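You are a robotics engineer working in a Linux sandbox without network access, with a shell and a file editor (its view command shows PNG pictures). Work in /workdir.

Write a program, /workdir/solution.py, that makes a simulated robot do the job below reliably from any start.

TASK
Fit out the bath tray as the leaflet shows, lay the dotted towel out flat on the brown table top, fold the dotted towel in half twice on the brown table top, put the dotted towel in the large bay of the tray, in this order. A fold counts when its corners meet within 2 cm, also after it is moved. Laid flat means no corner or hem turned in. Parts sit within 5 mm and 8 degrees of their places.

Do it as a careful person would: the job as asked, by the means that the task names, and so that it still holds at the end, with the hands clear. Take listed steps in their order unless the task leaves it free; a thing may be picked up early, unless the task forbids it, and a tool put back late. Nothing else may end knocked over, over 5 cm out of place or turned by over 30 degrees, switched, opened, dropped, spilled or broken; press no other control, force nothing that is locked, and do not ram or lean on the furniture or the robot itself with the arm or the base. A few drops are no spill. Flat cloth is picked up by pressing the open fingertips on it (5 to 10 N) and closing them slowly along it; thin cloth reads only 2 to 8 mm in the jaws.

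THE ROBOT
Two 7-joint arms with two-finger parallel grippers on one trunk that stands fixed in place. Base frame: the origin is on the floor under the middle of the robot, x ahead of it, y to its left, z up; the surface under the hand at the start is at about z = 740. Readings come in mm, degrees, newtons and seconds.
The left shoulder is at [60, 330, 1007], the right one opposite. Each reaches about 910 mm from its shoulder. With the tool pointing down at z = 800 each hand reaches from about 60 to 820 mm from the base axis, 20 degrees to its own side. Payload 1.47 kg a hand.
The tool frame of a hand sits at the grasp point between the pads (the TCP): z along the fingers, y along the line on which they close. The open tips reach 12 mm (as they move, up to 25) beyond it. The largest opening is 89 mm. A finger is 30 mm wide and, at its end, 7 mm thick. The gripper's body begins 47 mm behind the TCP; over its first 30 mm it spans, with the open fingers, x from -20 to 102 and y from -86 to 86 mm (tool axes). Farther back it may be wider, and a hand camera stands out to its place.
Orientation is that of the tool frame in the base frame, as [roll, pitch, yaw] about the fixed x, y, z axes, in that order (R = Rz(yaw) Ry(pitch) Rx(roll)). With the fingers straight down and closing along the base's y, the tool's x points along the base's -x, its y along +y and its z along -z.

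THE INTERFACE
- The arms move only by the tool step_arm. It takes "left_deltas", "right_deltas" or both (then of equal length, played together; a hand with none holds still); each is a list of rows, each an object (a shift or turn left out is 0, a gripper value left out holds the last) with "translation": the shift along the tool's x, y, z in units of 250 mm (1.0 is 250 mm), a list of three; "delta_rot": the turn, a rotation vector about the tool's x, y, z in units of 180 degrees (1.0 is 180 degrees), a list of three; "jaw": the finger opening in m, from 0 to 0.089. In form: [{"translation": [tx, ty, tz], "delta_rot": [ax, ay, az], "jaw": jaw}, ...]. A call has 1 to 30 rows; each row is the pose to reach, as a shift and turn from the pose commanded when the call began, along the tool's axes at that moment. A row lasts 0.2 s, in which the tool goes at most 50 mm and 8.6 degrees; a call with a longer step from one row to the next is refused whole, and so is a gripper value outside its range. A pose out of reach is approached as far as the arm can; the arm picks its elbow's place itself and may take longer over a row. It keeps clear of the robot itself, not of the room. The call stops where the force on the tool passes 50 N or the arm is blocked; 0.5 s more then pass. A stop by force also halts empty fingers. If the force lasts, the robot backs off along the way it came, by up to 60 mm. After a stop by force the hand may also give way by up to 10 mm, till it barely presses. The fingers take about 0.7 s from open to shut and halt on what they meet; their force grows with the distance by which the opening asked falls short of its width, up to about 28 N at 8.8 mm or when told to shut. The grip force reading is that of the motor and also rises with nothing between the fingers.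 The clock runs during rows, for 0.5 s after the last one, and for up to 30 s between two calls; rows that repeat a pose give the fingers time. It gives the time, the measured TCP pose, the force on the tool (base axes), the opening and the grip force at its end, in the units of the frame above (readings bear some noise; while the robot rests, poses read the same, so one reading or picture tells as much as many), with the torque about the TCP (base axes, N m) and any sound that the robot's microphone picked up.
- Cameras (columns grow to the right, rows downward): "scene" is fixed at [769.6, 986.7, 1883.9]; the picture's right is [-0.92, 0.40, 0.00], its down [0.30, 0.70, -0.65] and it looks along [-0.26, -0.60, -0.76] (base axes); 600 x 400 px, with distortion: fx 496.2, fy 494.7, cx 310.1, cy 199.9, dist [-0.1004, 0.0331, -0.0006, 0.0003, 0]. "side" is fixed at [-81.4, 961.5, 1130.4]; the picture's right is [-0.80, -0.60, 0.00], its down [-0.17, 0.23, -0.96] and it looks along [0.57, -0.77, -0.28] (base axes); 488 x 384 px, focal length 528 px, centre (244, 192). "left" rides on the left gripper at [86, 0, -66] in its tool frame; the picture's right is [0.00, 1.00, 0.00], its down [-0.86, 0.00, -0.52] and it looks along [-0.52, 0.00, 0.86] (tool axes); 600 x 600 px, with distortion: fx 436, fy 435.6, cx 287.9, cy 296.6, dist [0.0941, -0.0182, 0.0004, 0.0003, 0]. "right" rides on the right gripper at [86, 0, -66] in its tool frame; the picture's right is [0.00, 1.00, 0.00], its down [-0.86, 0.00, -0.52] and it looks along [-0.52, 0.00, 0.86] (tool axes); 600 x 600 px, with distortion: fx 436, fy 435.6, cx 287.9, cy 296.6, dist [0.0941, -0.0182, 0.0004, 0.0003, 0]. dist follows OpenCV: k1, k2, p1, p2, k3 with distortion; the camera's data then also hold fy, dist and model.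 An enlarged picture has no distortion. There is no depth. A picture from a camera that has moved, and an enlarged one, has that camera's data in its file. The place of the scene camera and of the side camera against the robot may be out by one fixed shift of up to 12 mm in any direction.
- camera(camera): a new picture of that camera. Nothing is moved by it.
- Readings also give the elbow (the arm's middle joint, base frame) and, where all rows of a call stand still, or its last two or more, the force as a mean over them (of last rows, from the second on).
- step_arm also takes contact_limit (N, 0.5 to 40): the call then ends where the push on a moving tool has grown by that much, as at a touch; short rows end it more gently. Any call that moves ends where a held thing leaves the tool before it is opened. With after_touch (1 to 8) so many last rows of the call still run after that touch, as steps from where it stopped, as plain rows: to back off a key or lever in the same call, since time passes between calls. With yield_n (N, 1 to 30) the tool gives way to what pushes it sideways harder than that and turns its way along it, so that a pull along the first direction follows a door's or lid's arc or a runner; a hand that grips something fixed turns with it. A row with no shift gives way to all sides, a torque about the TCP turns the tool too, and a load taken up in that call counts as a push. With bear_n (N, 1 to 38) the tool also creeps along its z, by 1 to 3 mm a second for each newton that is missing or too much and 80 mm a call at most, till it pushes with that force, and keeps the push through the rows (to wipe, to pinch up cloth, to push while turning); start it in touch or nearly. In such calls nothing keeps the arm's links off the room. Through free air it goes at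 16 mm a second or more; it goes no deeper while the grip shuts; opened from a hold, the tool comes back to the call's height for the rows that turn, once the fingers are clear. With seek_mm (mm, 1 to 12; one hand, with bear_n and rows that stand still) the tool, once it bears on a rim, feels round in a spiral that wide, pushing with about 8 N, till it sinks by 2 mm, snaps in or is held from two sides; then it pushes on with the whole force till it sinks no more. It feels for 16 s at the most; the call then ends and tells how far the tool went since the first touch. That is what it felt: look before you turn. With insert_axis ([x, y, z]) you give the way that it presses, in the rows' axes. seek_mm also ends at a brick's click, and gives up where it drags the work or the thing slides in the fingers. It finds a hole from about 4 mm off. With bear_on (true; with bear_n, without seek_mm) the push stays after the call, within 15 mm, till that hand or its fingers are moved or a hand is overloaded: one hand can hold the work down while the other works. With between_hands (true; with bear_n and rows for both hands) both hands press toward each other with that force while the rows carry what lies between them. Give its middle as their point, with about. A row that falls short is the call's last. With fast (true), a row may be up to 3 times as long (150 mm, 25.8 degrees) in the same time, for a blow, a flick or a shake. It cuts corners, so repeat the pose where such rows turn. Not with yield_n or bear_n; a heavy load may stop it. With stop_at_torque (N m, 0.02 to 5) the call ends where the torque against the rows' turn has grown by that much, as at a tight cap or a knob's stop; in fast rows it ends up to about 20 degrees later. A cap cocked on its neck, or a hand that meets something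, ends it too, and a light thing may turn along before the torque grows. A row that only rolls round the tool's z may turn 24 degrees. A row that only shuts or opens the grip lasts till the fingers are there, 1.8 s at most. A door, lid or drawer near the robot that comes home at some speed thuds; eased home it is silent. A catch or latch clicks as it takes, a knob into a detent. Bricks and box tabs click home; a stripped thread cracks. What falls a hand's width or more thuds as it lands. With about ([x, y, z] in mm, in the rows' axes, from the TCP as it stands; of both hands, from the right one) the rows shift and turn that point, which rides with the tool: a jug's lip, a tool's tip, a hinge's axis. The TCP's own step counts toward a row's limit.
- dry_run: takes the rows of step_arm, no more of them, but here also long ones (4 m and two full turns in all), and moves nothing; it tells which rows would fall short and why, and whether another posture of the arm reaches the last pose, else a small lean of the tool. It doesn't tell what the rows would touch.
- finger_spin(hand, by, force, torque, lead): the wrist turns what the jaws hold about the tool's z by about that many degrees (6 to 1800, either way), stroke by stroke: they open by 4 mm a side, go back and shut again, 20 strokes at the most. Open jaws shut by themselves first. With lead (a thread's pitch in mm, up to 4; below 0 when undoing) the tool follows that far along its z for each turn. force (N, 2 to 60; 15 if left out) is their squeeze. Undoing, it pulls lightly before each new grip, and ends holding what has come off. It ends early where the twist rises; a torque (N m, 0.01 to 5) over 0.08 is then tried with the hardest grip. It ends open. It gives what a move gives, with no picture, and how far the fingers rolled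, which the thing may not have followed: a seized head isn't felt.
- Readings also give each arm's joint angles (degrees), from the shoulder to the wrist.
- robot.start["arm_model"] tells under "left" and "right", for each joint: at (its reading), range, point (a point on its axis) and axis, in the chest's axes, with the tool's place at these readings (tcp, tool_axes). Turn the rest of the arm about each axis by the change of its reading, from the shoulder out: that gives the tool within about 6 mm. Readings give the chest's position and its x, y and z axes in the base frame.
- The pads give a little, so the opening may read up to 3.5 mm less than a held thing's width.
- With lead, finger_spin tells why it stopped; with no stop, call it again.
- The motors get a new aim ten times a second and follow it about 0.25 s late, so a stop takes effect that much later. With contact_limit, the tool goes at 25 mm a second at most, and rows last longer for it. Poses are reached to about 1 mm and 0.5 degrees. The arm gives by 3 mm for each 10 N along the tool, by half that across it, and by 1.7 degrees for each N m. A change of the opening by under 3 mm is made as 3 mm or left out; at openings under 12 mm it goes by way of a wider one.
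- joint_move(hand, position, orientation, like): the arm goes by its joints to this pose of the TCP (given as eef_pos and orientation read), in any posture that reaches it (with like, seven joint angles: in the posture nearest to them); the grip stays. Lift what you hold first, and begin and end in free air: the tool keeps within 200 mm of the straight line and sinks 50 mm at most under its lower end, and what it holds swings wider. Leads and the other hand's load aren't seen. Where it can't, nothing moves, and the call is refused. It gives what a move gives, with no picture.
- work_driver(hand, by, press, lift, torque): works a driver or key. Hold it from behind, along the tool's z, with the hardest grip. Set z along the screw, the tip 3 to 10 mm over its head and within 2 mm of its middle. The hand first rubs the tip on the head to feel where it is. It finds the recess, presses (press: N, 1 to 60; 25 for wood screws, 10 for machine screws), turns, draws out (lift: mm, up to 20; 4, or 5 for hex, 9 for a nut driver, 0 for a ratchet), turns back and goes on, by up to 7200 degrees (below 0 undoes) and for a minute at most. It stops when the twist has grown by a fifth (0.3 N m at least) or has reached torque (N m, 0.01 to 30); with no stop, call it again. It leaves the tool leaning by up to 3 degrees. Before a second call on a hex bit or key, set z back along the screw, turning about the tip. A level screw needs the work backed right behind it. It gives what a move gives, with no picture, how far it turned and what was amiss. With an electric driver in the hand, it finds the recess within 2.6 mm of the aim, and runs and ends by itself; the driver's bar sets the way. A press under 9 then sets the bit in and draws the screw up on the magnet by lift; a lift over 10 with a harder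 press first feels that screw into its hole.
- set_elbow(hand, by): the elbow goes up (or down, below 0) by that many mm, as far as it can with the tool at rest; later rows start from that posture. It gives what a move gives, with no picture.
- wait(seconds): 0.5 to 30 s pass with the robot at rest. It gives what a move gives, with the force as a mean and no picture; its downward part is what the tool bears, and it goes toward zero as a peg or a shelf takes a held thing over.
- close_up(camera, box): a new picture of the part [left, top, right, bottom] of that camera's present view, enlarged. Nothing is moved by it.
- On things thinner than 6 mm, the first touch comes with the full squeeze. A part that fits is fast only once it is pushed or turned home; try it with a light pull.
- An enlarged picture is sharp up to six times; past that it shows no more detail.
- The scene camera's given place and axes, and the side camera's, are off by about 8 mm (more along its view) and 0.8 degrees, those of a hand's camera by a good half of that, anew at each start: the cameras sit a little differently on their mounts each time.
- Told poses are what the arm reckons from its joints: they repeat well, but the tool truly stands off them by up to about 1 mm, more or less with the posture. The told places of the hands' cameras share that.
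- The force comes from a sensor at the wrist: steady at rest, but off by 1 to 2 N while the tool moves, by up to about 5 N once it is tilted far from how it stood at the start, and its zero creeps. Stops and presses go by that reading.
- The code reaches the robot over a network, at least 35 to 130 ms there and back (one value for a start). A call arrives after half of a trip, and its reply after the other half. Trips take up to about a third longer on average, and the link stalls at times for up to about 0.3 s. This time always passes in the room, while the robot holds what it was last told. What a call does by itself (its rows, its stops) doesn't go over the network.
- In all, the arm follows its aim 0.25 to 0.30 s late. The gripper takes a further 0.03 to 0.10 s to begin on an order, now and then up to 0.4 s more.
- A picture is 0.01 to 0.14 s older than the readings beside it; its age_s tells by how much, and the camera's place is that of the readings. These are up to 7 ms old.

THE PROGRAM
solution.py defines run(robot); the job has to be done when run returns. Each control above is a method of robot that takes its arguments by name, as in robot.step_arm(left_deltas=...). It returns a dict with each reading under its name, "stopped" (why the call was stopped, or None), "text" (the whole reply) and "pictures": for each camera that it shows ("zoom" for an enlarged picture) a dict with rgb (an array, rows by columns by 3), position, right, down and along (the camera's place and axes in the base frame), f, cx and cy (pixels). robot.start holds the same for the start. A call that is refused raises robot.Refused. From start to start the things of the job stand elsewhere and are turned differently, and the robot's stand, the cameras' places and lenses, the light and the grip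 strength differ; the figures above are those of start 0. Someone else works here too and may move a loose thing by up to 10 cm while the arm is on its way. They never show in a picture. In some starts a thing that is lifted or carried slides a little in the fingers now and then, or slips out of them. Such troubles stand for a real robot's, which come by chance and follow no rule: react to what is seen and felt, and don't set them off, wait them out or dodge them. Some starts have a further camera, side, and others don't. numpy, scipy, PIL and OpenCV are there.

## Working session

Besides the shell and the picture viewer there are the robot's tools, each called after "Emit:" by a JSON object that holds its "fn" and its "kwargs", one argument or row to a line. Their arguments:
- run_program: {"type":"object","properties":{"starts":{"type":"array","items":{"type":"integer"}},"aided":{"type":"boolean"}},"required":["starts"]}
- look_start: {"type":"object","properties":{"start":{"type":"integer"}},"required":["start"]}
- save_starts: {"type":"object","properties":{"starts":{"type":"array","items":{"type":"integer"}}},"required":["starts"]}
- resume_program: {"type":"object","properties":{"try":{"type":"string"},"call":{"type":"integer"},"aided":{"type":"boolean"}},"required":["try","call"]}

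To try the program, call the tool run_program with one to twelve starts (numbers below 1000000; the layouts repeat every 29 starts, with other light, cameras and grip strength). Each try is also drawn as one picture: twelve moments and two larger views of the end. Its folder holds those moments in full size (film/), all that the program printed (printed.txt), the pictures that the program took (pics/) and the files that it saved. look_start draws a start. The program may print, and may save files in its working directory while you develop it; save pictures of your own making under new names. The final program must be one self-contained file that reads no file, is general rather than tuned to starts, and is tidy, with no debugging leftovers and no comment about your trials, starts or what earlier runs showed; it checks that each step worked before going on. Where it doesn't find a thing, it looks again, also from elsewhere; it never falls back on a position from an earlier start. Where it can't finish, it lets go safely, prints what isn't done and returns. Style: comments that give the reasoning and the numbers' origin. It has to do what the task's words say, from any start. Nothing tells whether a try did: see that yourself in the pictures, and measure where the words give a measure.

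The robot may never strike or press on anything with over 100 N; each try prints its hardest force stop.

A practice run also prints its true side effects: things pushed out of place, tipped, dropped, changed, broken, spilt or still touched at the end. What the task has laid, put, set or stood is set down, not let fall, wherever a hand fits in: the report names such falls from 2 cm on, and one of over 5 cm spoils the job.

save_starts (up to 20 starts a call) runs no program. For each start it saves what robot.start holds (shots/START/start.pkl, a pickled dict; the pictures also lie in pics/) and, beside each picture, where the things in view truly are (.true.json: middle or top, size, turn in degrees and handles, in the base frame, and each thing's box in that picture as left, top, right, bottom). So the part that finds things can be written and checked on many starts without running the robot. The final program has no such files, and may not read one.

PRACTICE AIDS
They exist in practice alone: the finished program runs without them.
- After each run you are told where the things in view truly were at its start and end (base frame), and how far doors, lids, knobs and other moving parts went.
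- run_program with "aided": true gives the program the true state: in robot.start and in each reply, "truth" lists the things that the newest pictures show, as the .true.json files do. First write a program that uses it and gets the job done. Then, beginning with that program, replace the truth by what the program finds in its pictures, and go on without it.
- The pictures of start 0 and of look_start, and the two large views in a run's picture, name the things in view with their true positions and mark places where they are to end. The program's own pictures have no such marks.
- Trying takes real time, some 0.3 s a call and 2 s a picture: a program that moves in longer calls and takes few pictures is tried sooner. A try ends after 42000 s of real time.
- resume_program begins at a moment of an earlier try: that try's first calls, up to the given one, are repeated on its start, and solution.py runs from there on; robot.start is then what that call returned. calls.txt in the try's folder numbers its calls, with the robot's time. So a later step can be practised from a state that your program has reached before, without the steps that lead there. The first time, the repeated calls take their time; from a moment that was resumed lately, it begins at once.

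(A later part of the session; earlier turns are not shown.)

Emit:
{"fn": "run_program", "kwargs": {
  "starts": [296,297,298,300,302,304,305,307,310,311,316,320],
  "aided": true
}}

```text
start 296: the program ran to its end; ended at 956 s after 412 calls; force stops 0; side effects: none; picture: runs/048_start296/film.png
truly, at the start (base frame, mm): bottle stand middle [536.0, 101.0, 765.0], turned -159.0 degrees; small shampoo bottle middle [421.0, 362.0, 785.0], turned 38.0 degrees; small conditioner bottle middle [629.0, 18.0, 785.0], turned 41.0 degrees; small body wash bottle middle [432.0, 275.0, 785.0], turned 84.0 degrees; blue soap dish middle [586.0, 311.0, 765.0], turned -67.0 degrees; yuzu soap middle [787.0, 86.0, 753.0], turned 163.0 degrees; dotted towel middle [554.0, -69.0, 762.0], its own corners [[581.0, -65.0, 741.0], [678.0, -70.0, 751.0], [495.0, -84.0, 766.0], [406.0, -128.0, 742.0]], 22% lying open; brown table top top [690.0, -150.0, 740.0], turned -90.0 degrees; large bay of the tray top [525.0, -480.0, 746.0], turned -90.0 degrees; cypress bath tray middle [525.0, -450.0, 761.0], turned -90.0 degrees
truly, at the end (base frame, mm): bottle stand middle [567.0, -344.0, 771.0], turned 90.0 degrees; small shampoo bottle middle [615.0, -343.0, 791.0], turned 3.0 degrees; small conditioner bottle middle [567.0, -343.0, 791.0], turned 8.0 degrees; small body wash bottle middle [520.0, -345.0, 791.0], turned 39.0 degrees; blue soap dish middle [442.0, -343.0, 771.0], turned -90.0 degrees; yuzu soap middle [444.0, -343.0, 801.0], turned 90.0 degrees; dotted towel middle [536.0, -486.0, 749.0], its own corners [[446.0, -573.0, 747.0], [438.0, -567.0, 748.0], [435.0, -561.0, 749.0], [443.0, -559.0, 760.0]], 27% lying open; brown table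 top top [690.0, -150.0, 740.0], turned -90.0 degrees; large bay of the tray top [519.0, -482.0, 746.0], turned -90.0 degrees; cypress bath tray middle [520.0, -452.0, 761.0], turned -90.0 degrees

start 297: the program ran to its end; ended at 1647 s after 714 calls; force stops 0; side effects: none; picture: runs/048_start297/film.png
truly, at the start (base frame, mm): bottle stand middle [767.0, 445.0, 765.0], turned 135.0 degrees; small shampoo bottle middle [623.0, 425.0, 785.0], turned -60.0 degrees; small conditioner bottle middle [629.0, 133.0, 785.0], turned 141.0 degrees; small body wash bottle middle [724.0, 132.0, 785.0], turned 148.0 degrees; blue soap dish middle [531.0, 209.0, 765.0], turned 86.0 degrees; yuzu soap middle [486.0, 416.0, 753.0], turned 162.0 degrees; dotted towel middle [579.0, 29.0, 760.0], its own corners [[593.0, 45.0, 741.0], [706.0, -8.0, 757.0], [492.0, 23.0, 751.0], [407.0, 63.0, 743.0]], 24% lying open; brown table top top [740.0, -100.0, 740.0], turned -90.0 degrees; large bay of the tray top [575.0, -430.0, 746.0], turned -90.0 degrees; cypress bath tray middle [575.0, -400.0, 761.0], turned -90.0 degrees
truly, at the end (base frame, mm): bottle stand middle [623.0, -290.0, 771.0], turned 90.0 degrees; small shampoo bottle middle [672.0, -289.0, 791.0], turned -91.0 degrees; small conditioner bottle middle [623.0, -289.0, 791.0], turned 111.0 degrees; small body wash bottle middle [575.0, -291.0, 791.0], turned 117.0 degrees; blue soap dish middle [498.0, -291.0, 771.0], turned 90.0 degrees; yuzu soap middle [499.0, -291.0, 801.0], turned 90.0 degrees; dotted towel middle [661.0, 187.0, 747.0], its own corners [[719.0, -62.0, 741.0], [479.0, 72.0, 750.0], [607.0, 306.0, 742.0], [699.0, 282.0, 762.0]], 55% lying open; brown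 table top top [740.0, -100.0, 740.0], turned -90.0 degrees; large bay of the tray top [577.0, -427.0, 746.0], turned -90.0 degrees; cypress bath tray middle [577.0, -397.0, 761.0], turned -90.0 degrees
EXC

start 298: the program ran to its end; ended at 922 s after 397 calls; force stops 0; side effects: none; picture: runs/048_start298/film.png
truly, at the start (base frame, mm): bottle stand middle [499.0, 284.0, 765.0], turned 146.0 degrees; small shampoo bottle middle [674.0, 412.0, 785.0], turned 40.0 degrees; small conditioner bottle middle [461.0, 438.0, 785.0], turned 30.0 degrees; small body wash bottle middle [487.0, 169.0, 785.0], turned 22.0 degrees; blue soap dish middle [714.0, 187.0, 765.0], turned 42.0 degrees; yuzu soap middle [810.0, 355.0, 753.0], turned 67.0 degrees; dotted towel middle [611.0, 74.0, 760.0], its own corners [[627.0, 72.0, 741.0], [716.0, 4.0, 750.0], [524.0, 58.0, 756.0], [457.0, 75.0, 741.0]], 23% lying open; brown table top top [740.0, 0.0, 740.0], turned -90.0 degrees; large bay of the tray top [575.0, -330.0, 746.0], turned -90.0 degrees; cypress bath tray middle [575.0, -300.0, 761.0], turned -90.0 degrees
truly, at the end (base frame, mm): bottle stand middle [619.0, -191.0, 771.0], turned -90.0 degrees; small shampoo bottle middle [667.0, -191.0, 791.0], turned 25.0 degrees; small conditioner bottle middle [619.0, -190.0, 791.0], turned 14.0 degrees; small body wash bottle middle [571.0, -191.0, 791.0], turned -8.0 degrees; blue soap dish middle [494.0, -191.0, 771.0], turned -90.0 degrees; yuzu soap middle [495.0, -192.0, 801.0], turned 89.0 degrees; dotted towel middle [587.0, -330.0, 750.0], its own corners [[489.0, -403.0, 755.0], [484.0, -408.0, 751.0], [489.0, -408.0, 750.0], [494.0, -412.0, 747.0]], 26% lying open;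 brown table top top [740.0, 0.0, 740.0], turned -90.0 degrees; large bay of the tray top [571.0, -330.0, 746.0], turned -90.0 degrees; cypress bath tray middle [571.0, -300.0, 761.0], turned -90.0 degrees

start 300: the program ran to its end; ended at 2895 s after 1157 calls; force stops 2, the hardest at 50 N; side effects: tenugui is still touched; picture: runs/048_start300/film.png
truly, at the start (base frame, mm): bottle stand middle [406.0, 431.0, 765.0], turned 99.0 degrees; small shampoo bottle middle [357.0, 284.0, 785.0], turned -132.0 degrees; small conditioner bottle middle [367.0, 171.0, 785.0], turned 108.0 degrees; small body wash bottle middle [614.0, 226.0, 785.0], turned 38.0 degrees; blue soap dish middle [747.0, 184.0, 765.0], turned -18.0 degrees; yuzu soap middle [534.0, 188.0, 753.0], turned -9.0 degrees; dotted towel middle [429.0, -46.0, 762.0], its own corners [[433.0, -50.0, 741.0], [547.0, -91.0, 749.0], [334.0, -64.0, 766.0], [267.0, -65.0, 741.0]], 23% lying open; brown table top top [590.0, -100.0, 740.0], turned -90.0 degrees; large bay of the tray top [425.0, -430.0, 746.0], turned -90.0 degrees; cypress bath tray middle [425.0, -400.0, 761.0], turned -90.0 degrees; leaflet middle [713.0, -130.0, 873.0], turned -87.0 degrees
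truly, at the end (base frame, mm): bottle stand middle [438.0, -210.0, 765.0], turned -92.0 degrees; small shampoo bottle middle [453.0, -127.0, 756.0], turned 179.0 degrees; small conditioner bottle middle [441.0, 248.0, 756.0], turned 105.0 degrees; small body wash bottle middle [467.0, -62.0, 756.0], turned 100.0 degrees; blue soap dish middle [346.0, -300.0, 798.0], turned -89.0 degrees; yuzu soap middle [553.0, 194.0, 753.0], turned 2.0 degrees; dotted towel middle [391.0, 127.0, 751.0], its own corners [[421.0, -67.0, 747.0], [436.0, -1.0, 756.0], [400.0, 335.0, 741.0], [415.0, 317.0, 741.0]], 37% lying open; brown table top top [590.0, -100.0, 740.0], turned -90.0 degrees; large bay of the tray top [422.0, -443.0, 746.0], turned -91.0 degrees; leaflet middle [713.0, -130.0, 873.0], turned -87.0 degrees; cypress bath tray middle [422.0, -413.0, 761.0], turned -91.0 degrees
EXC

start 302: the program ran to its end; ended at 829 s after 346 calls; force stops 0; side effects: none; picture: runs/048_start302/film.png
truly, at the start (base frame, mm): bottle stand middle [481.0, 246.0, 765.0], turned 157.0 degrees; small shampoo bottle middle [471.0, 390.0, 785.0], turned 9.0 degrees; small conditioner bottle middle [710.0, 260.0, 785.0], turned -31.0 degrees; small body wash bottle middle [796.0, 384.0, 785.0], turned -74.0 degrees; blue soap dish middle [569.0, 394.0, 765.0], turned -91.0 degrees; yuzu soap middle [637.0, 216.0, 753.0], turned -176.0 degrees; dotted towel middle [572.0, 39.0, 760.0], its own corners [[589.0, 50.0, 741.0], [694.0, 27.0, 744.0], [485.0, -11.0, 768.0], [413.0, -6.0, 742.0]], 22% lying open; brown table top top [740.0, 0.0, 740.0], turned -90.0 degrees; large bay of the tray top [575.0, -330.0, 746.0], turned -90.0 degrees; cypress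 bath tray middle [575.0, -300.0, 761.0], turned -90.0 degrees
truly, at the end (base frame, mm): bottle stand middle [621.0, -192.0, 771.0], turned 90.0 degrees; small shampoo bottle middle [670.0, -192.0, 791.0], turned -10.0 degrees; small conditioner bottle middle [621.0, -192.0, 791.0], turned -48.0 degrees; small body wash bottle middle [574.0, -191.0, 791.0], turned -85.0 degrees; blue soap dish middle [496.0, -192.0, 771.0], turned 90.0 degrees; yuzu soap middle [495.0, -193.0, 801.0], turned -90.0 degrees; dotted towel middle [589.0, -332.0, 749.0], its own corners [[497.0, -418.0, 747.0], [492.0, -411.0, 747.0], [488.0, -408.0, 754.0], [494.0, -400.0, 766.0]], 27% lying open; brown table top top [740.0, 0.0, 740.0], turned -90.0 degrees; large bay of the tray top [575.0, -330.0, 746.0], turned -90.0 degrees; cypress bath tray middle [575.0, -300.0, 761.0], turned -90.0 degrees

start 304: the program ran to its end; ended at 1612 s after 716 calls; force stops 0; side effects: tenugui is still touched; picture: runs/048_start304/film.png
truly, at the start (base frame, mm): bottle stand middle [423.0, 249.0, 765.0], turned -146.0 degrees; small shampoo bottle middle [602.0, 292.0, 785.0], turned -131.0 degrees; small conditioner bottle middle [706.0, 352.0, 785.0], turned 52.0 degrees; small body wash bottle middle [535.0, 245.0, 785.0], turned 42.0 degrees; blue soap dish middle [464.0, 437.0, 765.0], turned -133.0 degrees; yuzu soap middle [547.0, 156.0, 753.0], turned 16.0 degrees; dotted towel middle [502.0, 14.0, 760.0], its own corners [[527.0, 22.0, 741.0], [618.0, -38.0, 748.0], [395.0, 24.0, 756.0], [334.0, 52.0, 741.0]], 24% lying open; brown table top top [640.0, -50.0, 740.0], turned -90.0 degrees; large bay of the tray top [475.0, -380.0, 746.0],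 turned -90.0 degrees; cypress bath tray middle [475.0, -350.0, 761.0], turned -90.0 degrees
truly, at the end (base frame, mm): bottle stand middle [521.0, -242.0, 771.0], turned 90.0 degrees; small shampoo bottle middle [569.0, -243.0, 791.0], turned -140.0 degrees; small conditioner bottle middle [520.0, -243.0, 791.0], turned 40.0 degrees; small body wash bottle middle [474.0, -242.0, 791.0], turned 26.0 degrees; blue soap dish middle [396.0, -241.0, 771.0], turned -90.0 degrees; yuzu soap middle [397.0, -242.0, 801.0], turned -91.0 degrees; dotted towel middle [398.0, 255.0, 747.0], its own corners [[248.0, 68.0, 720.0], [522.0, 89.0, 827.0], [509.0, 443.0, 828.0], [292.0, 442.0, 687.0]], 78% lying open; brown table top top [640.0, -50.0, 740.0], turned -90.0 degrees; large bay of the tray top [475.0, -380.0, 746.0], turned -90.0 degrees; leaflet middle [854.0, 25.0, 873.0], turned -85.0 degrees; cypress bath tray middle [475.0, -350.0, 761.0], turned -90.0 degrees
EXC

start 305: the program ran to its end; ended at 1690 s after 716 calls; force stops 0; side effects: tenugui is still touched; picture: runs/048_start305/film.png
truly, at the start (base frame, mm): bottle stand middle [554.0, 248.0, 765.0], turned 1.0 degrees; small shampoo bottle middle [398.0, 428.0, 785.0], turned -31.0 degrees; small conditioner bottle middle [573.0, 454.0, 785.0], turned -48.0 degrees; small body wash bottle middle [663.0, 452.0, 785.0], turned -42.0 degrees; blue soap dish middle [696.0, 353.0, 765.0], turned 69.0 degrees; yuzu soap middle [400.0, 212.0, 753.0], turned -24.0 degrees; dotted towel middle [575.0, 34.0, 761.0], its own corners [[593.0, 33.0, 741.0], [662.0, -45.0, 744.0], [471.0, 23.0, 771.0], [419.0, 50.0, 742.0]], 22% lying open; brown table top top [690.0, 0.0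, 740.0], turned -90.0 degrees; large bay of the tray top [525.0, -330.0, 746.0], turned -90.0 degrees; cypress bath tray middle [525.0, -300.0, 761.0], turned -90.0 degrees
truly, at the end (base frame, mm): bottle stand middle [572.0, -192.0, 771.0], turned 90.0 degrees; small shampoo bottle middle [619.0, -192.0, 791.0], turned -48.0 degrees; small conditioner bottle middle [572.0, -192.0, 791.0], turned -65.0 degrees; small body wash bottle middle [524.0, -191.0, 791.0], turned -57.0 degrees; blue soap dish middle [448.0, -192.0, 771.0], turned -90.0 degrees; yuzu soap middle [447.0, -193.0, 801.0], turned -90.0 degrees; dotted towel middle [590.0, 177.0, 746.0], its own corners [[525.0, 28.0, 741.0], [655.0, 41.0, 741.0], [677.0, 413.0, 747.0], [438.0, 294.0, 774.0]], 74% lying open; brown table top top [690.0, 0.0, 740.0], turned -90.0 degrees; large bay of the tray top [525.0, -330.0, 746.0], turned -90.0 degrees; cypress bath tray middle [525.0, -300.0, 761.0], turned -90.0 degrees; leaflet middle [896.0, 105.0, 873.0], turned -94.0 degrees
EXC

start 307: the program ran to its end; ended at 1547 s after 673 calls; force stops 0; side effects: tenugui is still touched; picture: runs/048_start307/film.png
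truly, at the start (base frame, mm): bottle stand middle [513.0, 155.0, 765.0], turned 82.0 degrees; small shampoo bottle middle [759.0, 295.0, 785.0], turned 21.0 degrees; small conditioner bottle middle [657.0, 393.0, 785.0], turned 85.0 degrees; small body wash bottle middle [694.0, 173.0, 785.0], turned 105.0 degrees; blue soap dish middle [686.0, 270.0, 765.0], turned 168.0 degrees; yuzu soap middle [882.0, 334.0, 753.0], turned -49.0 degrees; dotted towel middle [602.0, 6.0, 762.0], its own corners [[626.0, 9.0, 741.0], [705.0, -62.0, 746.0], [528.0, 41.0, 759.0], [441.0, 28.0, 741.0]], 21% lying open; brown table top top [740.0, -50.0, 740.0], turned -90.0 degrees; large bay of the tray top [575.0, -380.0, 746.0], turned -90.0 degrees; cypress bath tray middle [575.0, -350.0, 761.0], turned -90.0 degrees
truly, at the end (base frame, mm): bottle stand middle [625.0, -245.0, 771.0], turned 90.0 degrees; small shampoo bottle middle [673.0, -245.0, 791.0], turned 5.0 degrees; small conditioner bottle middle [625.0, -244.0, 791.0], turned 70.0 degrees; small body wash bottle middle [577.0, -245.0, 791.0], turned 93.0 degrees; blue soap dish middle [500.0, -245.0, 771.0], turned 90.0 degrees; yuzu soap middle [499.0, -247.0, 801.0], turned -91.0 degrees; dotted towel middle [642.0, 179.0, 746.0], its own corners [[699.0, 388.0, 767.0], [497.0, 238.0, 764.0], [713.0, -42.0, 744.0], [629.0, 144.0, 741.0]], 52% lying open; brown table top top [740.0, -50.0, 740.0], turned -90.0 degrees; large bay of the tray top [577.0, -383.0, 746.0], turned -90.0 degrees; leaflet middle [902.0, -66.0, 873.0], turned -109.0 degrees; cypress bath tray middle [577.0, -353.0, 761.0], turned -90.0 degrees
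EXC

start 310: the program ran to its end; ended at 2070 s after 1026 calls; force stops 1, the hardest at 65 N; side effects: tenugui is still touched; picture: runs/048_start310/film.png
truly, at the start (base frame, mm): bottle stand middle [467.0, 220.0, 765.0], turned -10.0 degrees; small shampoo bottle middle [549.0, 373.0, 785.0], turned 178.0 degrees; small conditioner bottle middle [565.0, 450.0, 785.0], turned -113.0 degrees; small body wash bottle middle [636.0, 386.0, 785.0], turned 4.0 degrees; blue soap dish middle [754.0, 433.0, 765.0], turned 130.0 degrees; yuzu soap middle [716.0, 191.0, 753.0], turned 26.0 degrees; dotted towel middle [548.0, 4.0, 761.0], its own corners [[566.0, 14.0, 741.0], [676.0, -17.0, 753.0], [457.0, -33.0, 743.0], [377.0, 7.0, 741.0]], 23% lying open; brown table top top [690.0, -50.0, 740.0], turned -90.0 degrees; large bay of the tray top [525.0, -380.0, 746.0], turned -90.0 degrees; cypress bath tray middle [525.0, -350.0, 761.0], turned -90.0 degrees
truly, at the end (base frame, mm): bottle stand middle [569.0, -277.0, 771.0], turned -59.0 degrees; small shampoo bottle middle [676.0, -119.0, 785.0], turned 168.0 degrees; small conditioner bottle middle [505.0, -102.0, 785.0], turned 135.0 degrees; small body wash bottle middle [425.0, -36.0, 756.0], turned 98.0 degrees; blue soap dish middle [446.0, -243.0, 771.0], turned -90.0 degrees; yuzu soap middle [446.0, -244.0, 801.0], turned -91.0 degrees; dotted towel middle [427.0, 113.0, 962.0], its own corners [[317.0, 117.0, 946.0], [359.0, 122.0, 916.0], [319.0, 114.0, 896.0], [353.0, 114.0, 879.0]], 9% lying open; brown table top top [690.0, -50.0, 740.0], turned -90.0 degrees; large bay of the tray top [524.0, -381.0, 746.0], turned -90.0 degrees
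EXC

start 311: the program ran to its end; ended at 1533 s after 673 calls; force stops 0; side effects: none; picture: runs/048_start311/film.png
truly, at the start (base frame, mm): bottle stand middle [484.0, 80.0, 765.0], turned -175.0 degrees; small shampoo bottle middle [597.0, 446.0, 785.0], turned 161.0 degrees; small conditioner bottle middle [593.0, 334.0, 785.0], turned 106.0 degrees; small body wash bottle middle [463.0, 275.0, 785.0], turned -165.0 degrees; blue soap dish middle [790.0, 138.0, 765.0], turned 160.0 degrees; yuzu soap middle [623.0, 179.0, 753.0], turned 59.0 degrees; dotted towel middle [593.0, -70.0, 760.0], its own corners [[623.0, -70.0, 741.0], [693.0, -141.0, 749.0], [520.0, -51.0, 752.0], [427.0, -26.0, 741.0]], 25% lying open; brown table top top [740.0, -150.0, 740.0], turned -90.0 degrees; large bay of the tray top [575.0, -480.0, 746.0], turned -90.0 degrees; cypress bath tray middle [575.0, -450.0, 761.0], turned -90.0 degrees
truly, at the end (base frame, mm): bottle stand middle [621.0, -347.0, 771.0], turned 89.0 degrees; small shampoo bottle middle [668.0, -349.0, 791.0], turned 117.0 degrees; small conditioner bottle middle [620.0, -347.0, 791.0], turned 62.0 degrees; small body wash bottle middle [572.0, -347.0, 791.0], turned 151.0 degrees; blue soap dish middle [496.0, -344.0, 771.0], turned 89.0 degrees; yuzu soap middle [497.0, -344.0, 801.0], turned 89.0 degrees; dotted towel middle [523.0, 147.0, 743.0], its own corners [[457.0, -53.0, 764.0], [450.0, -57.0, 741.0], [442.0, 346.0, 741.0], [457.0, 336.0, 758.0]], 50% lying open; brown table top top [740.0, -150.0, 740.0], turned -90.0 degrees; large bay of the tray top [572.0, -484.0, 746.0], turned -91.0 degrees; cypress bath tray middle [573.0, -454.0, 761.0], turned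 -91.0 degrees
EXC

start 316: the program ran to its end; ended at 1715 s after 758 calls; force stops 0; side effects: none; picture: runs/048_start316/film.png
truly, at the start (base frame, mm): bottle stand middle [401.0, 243.0, 765.0], turned -117.0 degrees; small shampoo bottle middle [460.0, 375.0, 785.0], turned 163.0 degrees; small conditioner bottle middle [631.0, 419.0, 785.0], turned 152.0 degrees; small body wash bottle middle [619.0, 314.0, 785.0], turned 110.0 degrees; blue soap dish middle [450.0, 474.0, 765.0], turned -14.0 degrees; yuzu soap middle [535.0, 279.0, 753.0], turned 129.0 degrees; dotted towel middle [477.0, 4.0, 762.0], its own corners [[489.0, 9.0, 741.0], [602.0, -13.0, 752.0], [402.0, -54.0, 767.0], [342.0, -68.0, 741.0]], 21% lying open; brown table top top [640.0, -50.0, 740.0], turned -90.0 degrees; large bay of the tray top [475.0, -380.0, 746.0], turned -90.0 degrees; cypress bath tray middle [475.0, -350.0, 761.0], turned -90.0 degrees; leaflet middle [804.0, -154.0, 873.0], turned -72.0 degrees
truly, at the end (base frame, mm): bottle stand middle [524.0, -244.0, 771.0], turned -90.0 degrees; small shampoo bottle middle [572.0, -243.0, 791.0], turned 115.0 degrees; small conditioner bottle middle [525.0, -245.0, 791.0], turned 107.0 degrees; small body wash bottle middle [476.0, -244.0, 791.0], turned 61.0 degrees; blue soap dish middle [400.0, -244.0, 771.0], turned -90.0 degrees; yuzu soap middle [402.0, -243.0, 801.0], turned 90.0 degrees; dotted towel middle [482.0, -384.0, 750.0], its own corners [[392.0, -467.0, 747.0], [387.0, -462.0, 754.0], [378.0, -458.0, 756.0], [393.0, -452.0, 768.0]], 27% lying open; brown table top top [640.0, -50.0, 740.0], turned -90.0 degrees; large bay of the tray top [477.0, -382.0, 746.0],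 turned -90.0 degrees; cypress bath tray middle [477.0, -352.0, 761.0], turned -90.0 degrees; leaflet middle [805.0, -154.0, 873.0], turned -72.0 degrees
EXC

start 320: the program ran to its end; ended at 1578 s after 710 calls; force stops 0; side effects: tenugui is still touched; picture: runs/048_start320/film.png
truly, at the start (base frame, mm): bottle stand middle [475.0, 253.0, 765.0], turned -165.0 degrees; small shampoo bottle middle [657.0, 261.0, 785.0], turned -13.0 degrees; small conditioner bottle middle [738.0, 443.0, 785.0], turned 142.0 degrees; small body wash bottle middle [469.0, 501.0, 785.0], turned 176.0 degrees; blue soap dish middle [559.0, 431.0, 765.0], turned 43.0 degrees; yuzu soap middle [603.0, 196.0, 753.0], turned -68.0 degrees; dotted towel middle [545.0, 60.0, 765.0], its own corners [[557.0, 73.0, 741.0], [678.0, 45.0, 750.0], [455.0, 60.0, 768.0], [382.0, 30.0, 742.0]], 22% lying open; brown table top top [690.0, 0.0, 740.0], turned -90.0 degrees; large bay of the tray top [525.0, -330.0, 746.0], turned -90.0 degrees; cypress bath tray middle [525.0, -300.0, 761.0], turned -90.0 degrees
truly, at the end (base frame, mm): bottle stand middle [570.0, -192.0, 771.0], turned -90.0 degrees; small shampoo bottle middle [618.0, -191.0, 791.0], turned -65.0 degrees; small conditioner bottle middle [570.0, -193.0, 791.0], turned 97.0 degrees; small body wash bottle middle [523.0, -193.0, 791.0], turned 132.0 degrees; blue soap dish middle [445.0, -191.0, 771.0], turned -90.0 degrees; yuzu soap middle [444.0, -191.0, 801.0], turned -90.0 degrees; dotted towel middle [423.0, 184.0, 1018.0], its own corners [[486.0, 130.0, 891.0], [446.0, -8.0, 1063.0], [454.0, 226.0, 879.0], [423.0, 425.0, 1076.0]], 25% lying open; brown table top top [690.0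, 0.0, 740.0], turned -90.0 degrees; large bay of the tray top [524.0, -329.0, 746.0], turned -90.0 degrees
EXC
```

```bash
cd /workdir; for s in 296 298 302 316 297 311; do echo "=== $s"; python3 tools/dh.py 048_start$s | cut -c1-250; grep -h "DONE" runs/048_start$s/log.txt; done
```

```text
=== 296
ROOM [691.8,12.5] [27.0,320.3]
[224] v56 0.22  >takeCp S441 >lay_open
[263] v61 0.48  >takep S440 >lay_open
[279] v63 0.54  >takep S340
[298] v65 1.01 691,403^12|379,414|379,2|692,21^10 [324,313,409,399] [1,1,13,1] >iron
[305] v66 1.01 691,403^12|379,414|379,2|696,11^10 [323,313,409,400] [1,1,3,1] >slide
[316] v67 1.02 694,410^10|379,413|379,2|696,5^11 [323,315,408,413] [0,1,4,2] >fold >faces4545 >slide held 642,410|325,410^23|323,9^24|636,5^11 stray[7.4,7.4] stray[24.2,14.0] >fold_again
[344] v75 0.51 388,434|387,439|369,27^10|374,28 [158,158,414,415] [1,2,1,1] >faces45 >slide side 394,432|394,437|314,31|321,33^-7 >takep held 394,423|394,426|326,32^27|323,35^23 stray[-1.6,-13.6] >iron >stow
[384] v84 0.25 384,67|383,69|394,74|386,62^10 [161,155,202,204] [1,1,0,2] >swivel >stow
[393] v85 0.26 566,51|568,52|573,44|562,49 [201,208,160,157] [0,1,1,5] >faces45 >slide side 511,50|513,52|518,44|506,49 held 510,49|512,51|517,44|505,48 >inspect
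[412] v89 0.25 446,-573|438,-567|435,-561|443,-559^20 [204,198,163,157] [9,2,2,1]
[412 955s 2078r] DONE gap 19.3 xy 16.3
=== 298
ROOM [743.2,-76.7] [27.0,80.1]
[233] v53 0.23  >takepp S439 >lay_open
[256] v56 0.52  >takeC S352
[275] v58 0.93 457,-103|748,-47^20|748,297|429,312^11 [295,319,413,338] [1,2,6,7]
[277] v59 0.93 457,-103|748,-47^20|748,297|429,312^11 [294,319,413,337] [1,2,7,7] >takeCC S370
[304] v62 1.01 745,-69|426,-93|412,315|735,333 [318,324,407,410] [0,1,5,4] >fold >faces4545 >slide held 689,-82|375,-86^22|376,313^24|694,325 stray[7.4,14.0] stray[18.8,16.4] >fold_again
[332] v70 0.52 426,-58|418,-60|431,350|431,347 [161,159,411,417] [1,1,1,2] >faces45 >slide side 377,-56^-4|367,-56|438,351|437,348 >takep held 388,-53^24|379,-56^27|436,342|436,340 stray[8.0,-16.0] >iron >stow
[369] v79 0.25 452,64|444,70|442,65|442,64 [157,157,207,201] [2,2,0,2] >swivel >stow
[378] v80 0.25 625,69|632,77|626,79|625,79 [201,208,158,157] [0,2,2,2] >faces45 >slide side 565,69|572,76|566,78|565,78 held 562,68|569,75|563,77|563,77 >inspect
[397] v84 0.26 489,-403^15|484,-408^11|489,-408^10|494,-412 [209,201,158,158] [1,2,3,1]
[397 922s 1949r] DONE gap 13.0 xy 10.8
=== 302
ROOM [734.8,-57.8] [21.0,100.2]
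[203] v46 0.23  >takeCp S440 >lay_open
[227] v49 0.55  >takeC S348
[247] v51 1.00 730,333|419,324|424,-85|733,-52^14 [325,321,408,399] [1,4,19,3] >iron
[254] v52 1.01 730,334|419,323|424,-85|744,-68^11 [324,320,407,405] [1,4,3,3] >fold >faces4545 >slide held 690,334|385,329^20|370,-68^25|685,-75^11 stray[17.6,5.6] stray[26.6,13.4] >fold_again
[281] v60 0.52 444,365|444,366|425,-42^10|433,-45 [160,159,413,415] [1,3,1,2] >faces45 >slide side 452,362|452,363|364,-38|372,-39 >takep held 452,356|450,353|382,-40^25|383,-38^23 stray[1.4,-13.0] >iron >stow
[318] v69 0.26 440,72|436,69|443,75^11|445,67^20 [159,160,206,201] [1,7,2,3] >swivel >stow
[327] v70 0.26 616,75|613,78|619,72^12|611,68^21 [200,208,158,161] [1,1,2,6] >faces45 >slide side 563,75|560,78|566,72^11|557,68^21 held 561,74|558,78|564,71^11|555,68^21 >inspect
[346] v74 0.26 497,-418|492,-411|488,-408^14|494,-400^26 [209,201,161,156] [4,2,1,1]
[346 829s 1766r] DONE gap 26.3 xy 18.2
=== 316
ROOM [626.7,52.8] [12.0,260.6]
[222] v51 0.22  >takepp S439 >lay_open
[245] v54 0.61  >takeC S349
[267] v57 1.00 619,443|305,421|349,17|663,49 [319,322,409,389] [0,4,2,3] >slide
[278] v58 1.02 620,453|305,419|349,18|669,42 [317,322,406,415] [0,3,0,3] >fold >faces4545 >slide held 595,438|279,439^18|270,46^25|588,25 stray[20.0,-1.0] stray[21.2,4.4] >fold_again
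[306] v66 0.52 339,464|338,467|332,57|331,55 [158,159,412,417] [0,0,2,1] >faces45 >slide side 345,461|344,463|264,59|267,57^-13 >takep held 345,453|343,454|272,61^26|271,61^24 stray[3.2,-17.2] >iron >stow
[343] v75 0.26 332,70|328,72|327,84|330,95 [162,158,209,211] [1,4,0,3] >swivel >stow
[353] v76 0.26 501,79|503,83|515,83|526,78 [210,210,162,159] [0,1,3,4] >faces45 >slide side 445,81|447,84|459,85|470,79 held 445,81|447,84|459,85|467,79 >inspect
[372] v80 0.31 398,-461|381,-284|286,-382|363,-438 [353,382,158,104] [51,54,19,78] >unfold
[374] v81 0.33 398,-461|381,-284|286,-382|363,-438 [375,388,166,104] [59,53,22,79] >takep !!the hands cannot take the towel where it lies. >unfold
[381] v82 0.33 398,-461|381,-284|286,-382|363,-438 [374,385,164,104] [59,52,22,79] >takep !!the hands cannot take the towel where it lies. >unfold
[388] v83 0.33 398,-461|381,-284|286,-382|363,-438 [374,388,165,104] [59,52,21,80] >takep !!the hands cannot take the towel where it lies.
[395] v84 0.33  !!the towel offers no place to take it by.
[402] v85 0.33  >takep >draw_out !!the left hand fell short. >draw_out !!there is no clear way for the right hand. >draw_out >unfold !!the right hand fell short. >draw_out >unfold
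[432] v88 0.37  >takep >draw_out
[447] v90 0.32  >takepC S295 >lay_open
[479] v94 0.31  >takepC S313 >lay_open
[508] v98 0.29  >takepp S237 >lay_open
[529] v101 0.51  >takeC S357
[550] v103 0.58 
[553] v104 0.58  >takepp S219 >draw_out
[580] v107 0.53  >takepp S395
[611] v110 0.65 
[613] v111 0.64  >takeCC S348
[639] v114 1.00 625,449|310,452|314,41|614,69^11 [323,322,414,400] [1,3,18,3] >iron
[646] v115 1.00 625,449|310,452|314,41|624,61^19 [324,321,414,399] [1,3,7,3] >slide
[657] v116 1.02 625,456|310,451|314,42|623,55^19 [322,320,412,415] [1,3,8,2] >iron
[664] v117 1.02 625,456|310,451|314,42|624,55^19 [321,321,413,414] [1,4,6,3] >fold >faces4545 >slide held 590,449|276,447^23|271,48^24|578,50^19 stray[23.0,5.6] stray[26.0,12.2] >fold_again
[693] v125 0.52 341,474|340,475|334,66|338,64 [163,157,417,415] [3,2,1,3] >faces45 >slide side 350,473|349,474|268,71|281,73^-14 >takep held 350,464|349,464|280,71^26|283,73^23 stray[11.0,-17.2] >iron >stow
[731] v134 0.26 348,65|347,65|357,76|362,63^21 [158,163,214,200] [2,13,1,3] >swivel >stow
[740] v135 0.26 522,52|522,53|533,43|520,38^21 [199,212,158,165] [1,2,2,12] >faces45 >slide side 457,52|457,53|469,44|456,39^20 held 454,51|454,52|466,42|452,38^21
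=== 297
ROOM [733.0,-57.1] [18.0,200.3]
[260] v60 0.25  >takeCp S272 >lay_open
[286] v63 0.47  >takeC S440 >lay_open
[300] v65 0.58  >takeC S347
[319] v67 1.01 731,338|421,326^10|425,-71^10|727,-48^17 [324,321,407,408] [1,11,23,3] >iron >iron
[330] v68 1.02 731,338|420,329|425,-71^10|736,-59^18 [324,319,407,409] [1,7,8,3] >iron
[337] v69 1.02 731,338|420,329|425,-71^11|737,-62^16 [323,319,407,411] [2,7,7,3] >fold >faces4545 >slide held 690,331|375,329^22|371,-65^25|681,-68^16 stray[18.2,4.7] stray[30.2,12.2] >fold_again
[365] v77 0.52 446,361|444,363|434,-45^19|438,-41^10 [157,158,413,416] [2,2,2,1] >faces45 >slide side 452,358|451,360|361,-41|370,-35^-11 >takep held 451,347|449,348|382,-43^25|377,-35^16 stray[6.2,-14.2] >iron >stow
[403] v86 0.26 446,66|442,66|450,72^10|446,55^10 [161,157,205,203] [1,6,1,2] >swivel >stow
[413] v87 0.26 620,50|618,54|626,45|609,49 [201,208,160,159] [1,1,2,7] >faces45 >slide side 562,48|561,52|568,45|550,48^10 held 561,48|560,52|566,45|549,48^10 >inspect
[432] v91 0.26 501,-522|492,-513^10|488,-513^16|502,-509^20 [211,199,165,155] [8,0,1,0] >unfold
[434] v92 0.27 501,-522|492,-513^10|488,-513^16|502,-509^20 [217,205,167,160] [5,0,1,1] >takep >draw_out
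[448] v94 0.37  >takeCp S383 !!the right hand fell short.
[483] v98 0.60 
[485] v99 0.60  >takeCp S400 >lay_open
[507] v102 0.59  >takeC S244 >lay_open
[522] v104 0.51  >takeC S359
[543] v106 0.71 
[545] v107 0.71  >takeCp S245 >lay_open
[570] v110 0.49  >takeCC S246 >lay_open
[590] v113 0.45  >takep S364
[612] v116 0.51 
[614] v117 0.51  >takeCp S299 >lay_open
[636] v120 0.56  >takep S438 >lay_open
[652] v122 0.38  >takep !!the towel has moved.
[664] v124 0.41  >takepp S174 >draw_out
[688] v127 0.32  >takepp S396
[432 990s 1979r] DONE gap 17.7 xy 15.8
=== 311
ROOM [742.3,-65.9] [27.0,240.6]
[205] v46 0.25  >takeCp S253 >lay_open
[233] v49 0.27  >takepp S439 >lay_open
[258] v52 0.57  >takeC S327
[278] v54 0.89 436,35|740,-67^10|744,302|440,304^13 [325,324,345,380] [0,18,3,6]
[280] v55 0.89 436,35|740,-67^10|744,302|440,304^13 [325,324,345,380] [1,18,3,5] >takepp S295 >lay_open
[309] v59 0.51  >takeCC S439 >lay_open
[331] v62 0.36  >takep S400 >lay_open
[345] v64 0.40  >takeC S439 >lay_open
[365] v67 0.41  >takepC S316 >lay_open
[392] v70 0.51  >takepp S319 >lay_open
[418] v73 0.54  >takepp S424 >lay_open
[448] v77 0.59  >takeCp S349
[478] v81 0.70 
[480] v82 0.70  >takeCp S255 >lay_open
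[502] v85 0.50  >takeC S439 >lay_open
[516] v87 0.42  >takeC S267 >lay_open
[534] v89 0.65  >takeCp S440 >lay_open
[556] v92 0.50  >takep S186 >draw_out
[576] v94 0.33  >takepp S363
[608] v98 0.77 
[610] v99 0.77  >takeCC S347
[637] v102 0.99 425,-67^15|723,-51^12|740,335|438,332^18 [320,313,409,401] [0,4,12,3] >iron
[644] v103 0.99 425,-67^15|731,-59^14|740,335|438,332^18 [319,313,409,403] [0,4,4,3] >fold >faces4545 >slide held 371,-62^23|678,-58^15|686,343|382,319 stray[31.4,5.0] stray[27.8,7.4] >fold_again
[672] v111 0.51 457,-53^24|450,-57|442,346|457,336^18 [160,156,407,418] [5,5,1,1] >unfold
```

```bash
cd /workdir && for s in 304 305 307 320 310; do echo "=== $s"; python3 tools/dh.py 048_start$s | cut -c1-250; grep -h "DONE" runs/048_start$s/log.txt; done
```

```text
=== 304
ROOM [642.4,53.0] [27.0,260.1]
[189] v44 0.25  >takeCp S375
[223] v48 0.41 
[225] v49 0.41  >takeC >draw_out
[239] v51 0.36  >takepp S414 >lay_open
[267] v54 0.54  >takeCp S363
[297] v57 1.02 319,44|628,66^12|632,459|318,448^12 [325,320,412,412] [2,5,16,6] >iron
[304] v58 1.02 329,35|647,53^11|633,459|319,442^12 [318,320,415,411] [1,6,2,5] >fold >faces4545 >slide held 270,45^26|582,38^11|594,445|280,440^15 stray[21.2,-1.6] stray[21.2,3.8] >fold_again
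[332] v66 0.51 334,53|337,55|336,459|339,462 [158,158,411,415] [1,1,1,1] >faces45 >slide side 264,58|269,62^-8|344,459|347,462 >takep held 273,61^27|270,64^23|344,454|347,457 stray[-2.8,-15.1] >iron >stow
[370] v75 0.26 328,69|326,57^14|331,62|332,65 [160,166,206,201] [3,3,1,1] >swivel >stow
[379] v76 0.26 524,55|512,58^14|516,52|519,51 [200,208,159,166] [1,2,1,4] >faces45 >slide side 468,54|455,57^14|461,51|464,50 held 468,54|451,59^12|461,51|464,50 >inspect
[398] v80 0.31 291,-384|382,-449^14|379,-458|371,-307^20 [301,311,135,136] [28,57,9,32] >unfold
[400] v81 0.32 291,-384|382,-449^14|379,-458|371,-307^20 [319,338,132,140] [43,75,6,32] >takep >draw_out
[415] v83 0.26  >takepp S339
[445] v86 0.27 
[447] v87 0.27  >takepp S371
[476] v90 0.57 
[478] v91 0.56  >takeCp S312 >lay_open
[502] v94 0.63  >takepp S421 >lay_open
[533] v98 0.42  >takeCp S400 >lay_open
[556] v101 0.68  >takeC S235 >lay_open
[570] v103 0.44  >takep S431 >lay_open
[592] v106 0.46  >takepp S346
[621] v109 0.64 
[623] v110 0.64  >takeCp S320
[648] v113 0.92 335,27^10|610,44^14|647,399|331,374 [318,320,381,343] [2,10,1,1]
[650] v114 0.92 335,27^10|610,44^14|647,399|331,374 [318,320,381,342] [2,10,1,0] >takeCp S326
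[677] v117 0.94 644,54^13|352,59^26|322,445|631,418^15 [305,321,402,384] [18,1,1,16] >iron >iron
[688] v118 0.97 649,67|342,46|334,450|645,433 [309,322,415,383] [15,0,1,13] >iron >iron
[699] v119 0.97 628,44|319,32|321,428|637,407^10 [312,322,421,378] [25,1,1,7] >faces4545 >slide S357
=== 305
ROOM [693.1,3.8] [27.0,160.1]
[203] v46 0.22  >takeCp S440 >lay_open
[226] v49 0.58  >takeC S353
[245] v51 1.01 369,-1|694,0|695,401|386,402^11 [323,325,413,402] [0,12,4,5] >iron
[251] v52 1.01 369,-1|694,0|695,401|382,405 [323,322,411,401] [0,4,3,5] >fold >faces4545 >slide held 335,5|639,0|637,408|328,395^13 stray[21.2,9.8] stray[26.0,12.2] >fold_again
[279] v60 0.51 387,13|386,18|392,425|401,414^15 [157,159,410,414] [2,8,2,3] >unfold
[282] v61 0.52 387,13|386,18|392,425|401,414^15 [158,160,412,416] [1,9,1,2] >takepp S331
[307] v64 1.01 693,11^14|375,17|387,426|697,397 [322,315,410,405] [2,1,0,15] >iron
[313] v65 1.01 693,11^14|375,17|387,426|701,403 [322,319,410,405] [3,1,0,11] >iron
[319] v66 1.01 693,11^14|375,17|387,426|701,401 [322,318,410,404] [2,1,0,11] >faces4545 >slide S340
[346] v69 0.94 381,36|684,0|694,400|377,387^16 [319,323,383,397] [1,4,13,3] >iron
[353] v70 0.95 381,36|684,-1|693,400|377,387^16 [318,323,384,398] [1,3,11,2] >iron
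[360] v71 0.95 381,36|683,-3|693,400|377,387^16 [316,323,384,401] [1,3,11,3] >faces4545 >slide S324
[388] v74 0.92 705,31|400,2^15|359,361|684,376 [311,324,386,376] [1,1,7,5] >faces4535 >slide S321
[415] v77 0.92 384,9|702,30|685,377|362,359 [320,323,383,367] [3,4,2,2] >faces4535 >slide S322
[442] v80 0.92 703,30|395,4|359,359|682,376 [312,320,386,376] [1,1,7,4] >faces4535 >slide S321
[469] v83 0.93 386,17|706,30|693,380|373,368 [322,319,384,375] [2,3,3,1] >faces4535 >slide S322
[496] v86 0.91 707,29|399,4|362,358|684,372 [311,320,385,375] [1,1,8,4] >iron
[503] v87 0.92 708,28|398,4|362,358|684,373 [312,320,384,378] [1,1,6,4] >faces4535 >slide S321
[530] v90 0.85 389,34|698,24|684,373|373,356 [321,320,340,379] [1,4,18,7]
[532] v91 0.85 389,34|698,24|684,373|373,356 [321,320,341,379] [1,4,18,7] >takeCp S280 >lay_open
[558] v94 0.52  >takepC S243 >lay_open
[587] v98 0.45  >takepC S373
[617] v101 0.69 
[619] v102 0.69  >takeCp S234 >draw_out
[642] v105 0.38  >takepC S368
[672] v109 0.78 
[674] v110 0.78  >takepC S357
[703] v114 0.81 
[705] v115 0.81  >takepp
=== 307
ROOM [734.6,-66.6] [21.0,140.1]
[204] v46 0.21  >takeCp S441 >lay_open
[227] v49 0.54  >takeC S349
[246] v51 1.01 412,-75|734,-69|732,327|419,329^11 [323,322,412,403] [1,10,6,4] >iron
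[252] v52 1.01 412,-75|734,-69|731,327|416,332 [323,320,412,403] [0,5,6,4] >fold >faces4545 >slide held 368,-65^26|683,-77|689,328|381,321^10 stray[20.3,5.9] stray[26.0,8.0] >fold_again
[280] v60 0.51 431,-54|436,-56|440,346|450,341^14 [160,158,410,413] [2,10,0,1] >unfold
[283] v61 0.51 431,-54|436,-56|440,346|450,341^14 [160,159,412,414] [2,9,0,1] >takepp S316 >lay_open
[309] v65 0.26  >takepp S399
[342] v69 0.30 
[344] v70 0.30  >takep >draw_out
[362] v72 0.38  >takepp S405 >lay_open
[386] v75 0.48  >takeC S439 >lay_open
[400] v77 0.45  >takep S344
[419] v79 0.87 671,-58^10|522,-74|413,285|731,329 [243,337,408,407] [19,4,7,13]
[421] v80 0.87 671,-58^10|522,-74|413,285|731,329 [242,336,408,407] [19,4,6,12] >takeCp S338
[447] v83 0.99 442,-105|727,-34^10|729,321|419,304 [318,321,414,396] [1,3,31,8] >iron
[455] v84 1.01 442,-104|744,-58^21|730,326|419,304 [320,320,413,402] [0,3,19,5] >iron
[462] v85 1.01 442,-104|751,-63^20|730,326|419,304 [320,320,413,404] [0,3,11,6] >faces4545 >slide S353
[489] v88 1.01 755,-71|440,-95|393,305|714,332 [321,326,411,401] [5,4,2,0] >fold >faces4545 >slide held 685,-94|373,-62^23|382,322^19|699,319 stray[9.8,1.4] stray[5.0,1.4] >fold_again
[517] v96 0.51 425,-65|426,-50^10|427,347|421,344 [157,161,409,413] [0,4,1,2] >unfold
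[520] v97 0.52 425,-65|426,-50^10|427,347|421,344 [158,161,411,415] [0,4,1,1] >takepp S320
[545] v100 0.64 
[547] v101 0.64  >takeCC S418 >lay_open
[571] v104 0.65  >takeC S438 >lay_open
[585] v106 0.47  >takep S339
[606] v108 0.40 
[608] v109 0.40  >takeCp S335
[636] v112 0.45 
[638] v113 0.45  >takeCp S243 >lay_open
[664] v116 0.64  >takep S440 >lay_open
=== 320
ROOM [682.7,3.7] [18.0,160.1]
[221] v48 0.23  >takeCp S439 >lay_open
[245] v51 0.56  >takeC S349
[265] v53 1.02 680,398|367,406|366,-8|679,9^11 [326,322,414,400] [0,1,14,6] >iron
[272] v54 1.02 680,398|367,406|366,-7|685,3 [325,323,414,401] [0,1,6,6] >fold >faces4545 >slide held 635,403|325,399^20|323,-1^24|635,-4 stray[15.2,2.6] stray[23.0,7.4] >fold_again
[300] v62 0.52 391,419|386,421|380,11^14|383,16^10 [159,161,412,416] [0,1,3,2] >faces45 >slide side 398,416|393,418|315,13|319,18^-5 >takep held 402,404|397,407|326,16^24|321,19^19 stray[3.2,-19.0] >iron >stow
[340] v71 0.26 396,61|391,62|400,64|387,47^17 [161,161,204,203] [2,4,1,2] >swivel >stow
[349] v72 0.26 571,77|573,82|575,74|559,84^16 [204,206,160,161] [2,1,1,5] >faces45 >slide side 514,74|515,79|516,73|501,83^16 held 513,74|515,79|516,73|499,82^16 >inspect
[368] v76 0.30 423,-402|419,-264^34|342,-348|426,-390^11 [292,278,190,128] [25,59,11,24] >unfold
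[370] v77 0.32 423,-402|419,-264^34|342,-348|426,-390^11 [315,304,201,132] [43,75,8,26] >takep >draw_out
[384] v79 0.26  >takepp S324
[413] v83 0.66 
[415] v84 0.66  >takeCp S252 >lay_open
[439] v87 0.57  >takeCC S271 >lay_open
[463] v90 0.64  >takep S415 >lay_open
[479] v92 0.41  >takep S363
[501] v94 0.54 
[503] v95 0.53  >takepp S228 >draw_out
[530] v98 0.46  >takepp S424 >lay_open
[560] v102 0.54  >takeCp S439 >lay_open
[582] v105 0.49  >takep S311 >lay_open
[603] v108 0.58  >takepp S399
[635] v112 0.49 
[637] v113 0.49  >takeCp S299 >lay_open
[663] v116 0.36  >takepp S415 >lay_open
[694] v120 0.34  >takepC
=== 310
ROOM [668.1,13.5] [3.0,220.1]
[576] v137 0.24  >takepp S439 >lay_open
[609] v141 0.52  >takeC S325
[629] v143 0.91 365,28|666,-7|672,380|354,372 [315,322,373,394] [0,3,14,2] >iron
[636] v144 0.97 389,-37|695,-24|677,374|359,354 [308,322,399,397] [1,3,4,2] >slide
[647] v145 0.99 387,-35|696,-30|678,380|359,354 [310,321,397,414] [1,3,5,1] >slide
[658] v146 0.99 388,-45|694,-27|679,379|359,362 [309,324,415,409] [1,5,5,0] >fold >faces4545 >slide held 324,2^23|632,-6|646,398|326,402^18 stray[-5.8,24.8] stray[6.8,13.4] >fold_again
[686] v154 0.51 356,47|338,58^11|365,437|374,430 [165,158,389,412] [8,4,2,3] >faces45 >slide side 336,54^12|317,65|366,435|375,428 >draw_out !!there is no room to lay the towel. >fold_again
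[708] v156 0.50 335,57^13|317,66|366,435|375,428 [165,158,379,412] [8,3,1,3] >unfold
[710] v157 0.51 335,57^13|317,66|366,435|375,428 [164,159,380,414] [6,4,1,3] >takepp S335
[737] v160 0.99 674,3|359,18^12|353,404|668,402 [314,318,386,405] [2,0,3,2] >slide
[748] v161 1.00 672,4|357,18^15|353,412|668,403 [316,320,397,403] [1,1,3,3] >slide
[759] v162 1.00 671,5|355,21^16|352,415|669,403 [316,320,398,403] [1,0,3,3] >slide
[770] v163 1.00 668,6|353,22^16|350,416|667,405^10 [317,321,398,405] [0,0,3,2] >fold >faces4545 >slide !!F65 !!the move was stopped: stopped in row 14 (left hand): the
[798] v167 0.99 636,7|316,27|321,414^-11|635,410^11 [321,317,393,407] [3,4,2,1] >fold >faces4545 held 634,8|321,27^24|322,409^23|632,411^11 stray[9.2,26.6] stray[26.0,0.8] >fold_again
[818] v175 0.49 371,48|372,50^14|389,426|395,426 [159,158,382,414] [1,1,0,1] >faces45 >slide side 319,53^-9|317,55^10|396,427|401,426 >takep held 321,52^15|322,51^17|396,422|402,421 stray[29.6,8.0] >iron >stow
[856] v184 0.22 410,71^16|411,74|415,86|420,86 [172,162,201,144] [12,2,1,0] >unfold
[858] v185 0.22 410,71^16|411,74|415,86|420,86 [174,165,197,147] [12,3,1,1] >takep >draw_out !!there is no room to lay the towel. >unfold
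[876] v188 0.21 421,40|429,45|425,69|428,70 [181,153,192,148] [16,0,1,3] >takep >draw_out !!there is no room to lay the towel. >unfold
[894] v191 0.21 413,38|421,40|415,65|418,66 [180,148,193,137] [16,2,3,3] >takep >draw_out !!there is no room to lay the towel.
[912] v194 0.20  >takepp S217 >draw_out !!there is no room to lay the towel. >draw_out
[935] v197 0.31  >takep !!there is no clear way for the left hand. >draw_out
[940] v198 0.27  >takep !!the towel has moved. >draw_out >unfold
[948] v200 0.06  >takep !!the hands cannot take the towel where it lies. >draw_out >unfold
[951] v201 0.09  >takep >draw_out !!there is no room to lay the towel. >draw_out >unfold
[956] v202 0.39  >takep >draw_out !!there is no room to lay the towel. >draw_out
[959] v203 0.27  !!the towel offers no place to take it by. >draw_out
[962] v204 0.17  !!the towel offers no place to take it by. >draw_out
[967] v205 0.20  >takep !!the towel has moved. >draw_out >unfold
[974] v207 0.27  >takep >draw_out !!there is no room to lay the towel. >draw_out >unfold
[979] v208 0.39  >takep >draw_out !!there is no room to lay the towel. >draw_out >unfold
[984] v209 0.38  >takep >draw_out !!there is no room to lay the towel. >draw_out
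[989] v210 0.27  !!the towel offers no place to take it by. >draw_out
[992] v211 0.19  >takep !!the towel has moved. >draw_out
[1000] v213 0.19  >takep !!the towel has moved. >draw_out >unfold
[1006] v215 0.30  >takep !!the hands cannot take the towel where it lies. >draw_out >unfold
[1010] v216 0.37  >takep >draw_out !!there is no room to lay the towel. >draw_out >unfold
[1015] v217 0.38  >takep >draw_out !!there is no room to lay the towel. >draw_out
[1018] v218 0.28  !!the towel offers no place to take it by. >draw_out
[1021] v219 0.21  >takep !!the towel has moved. >draw_out
```

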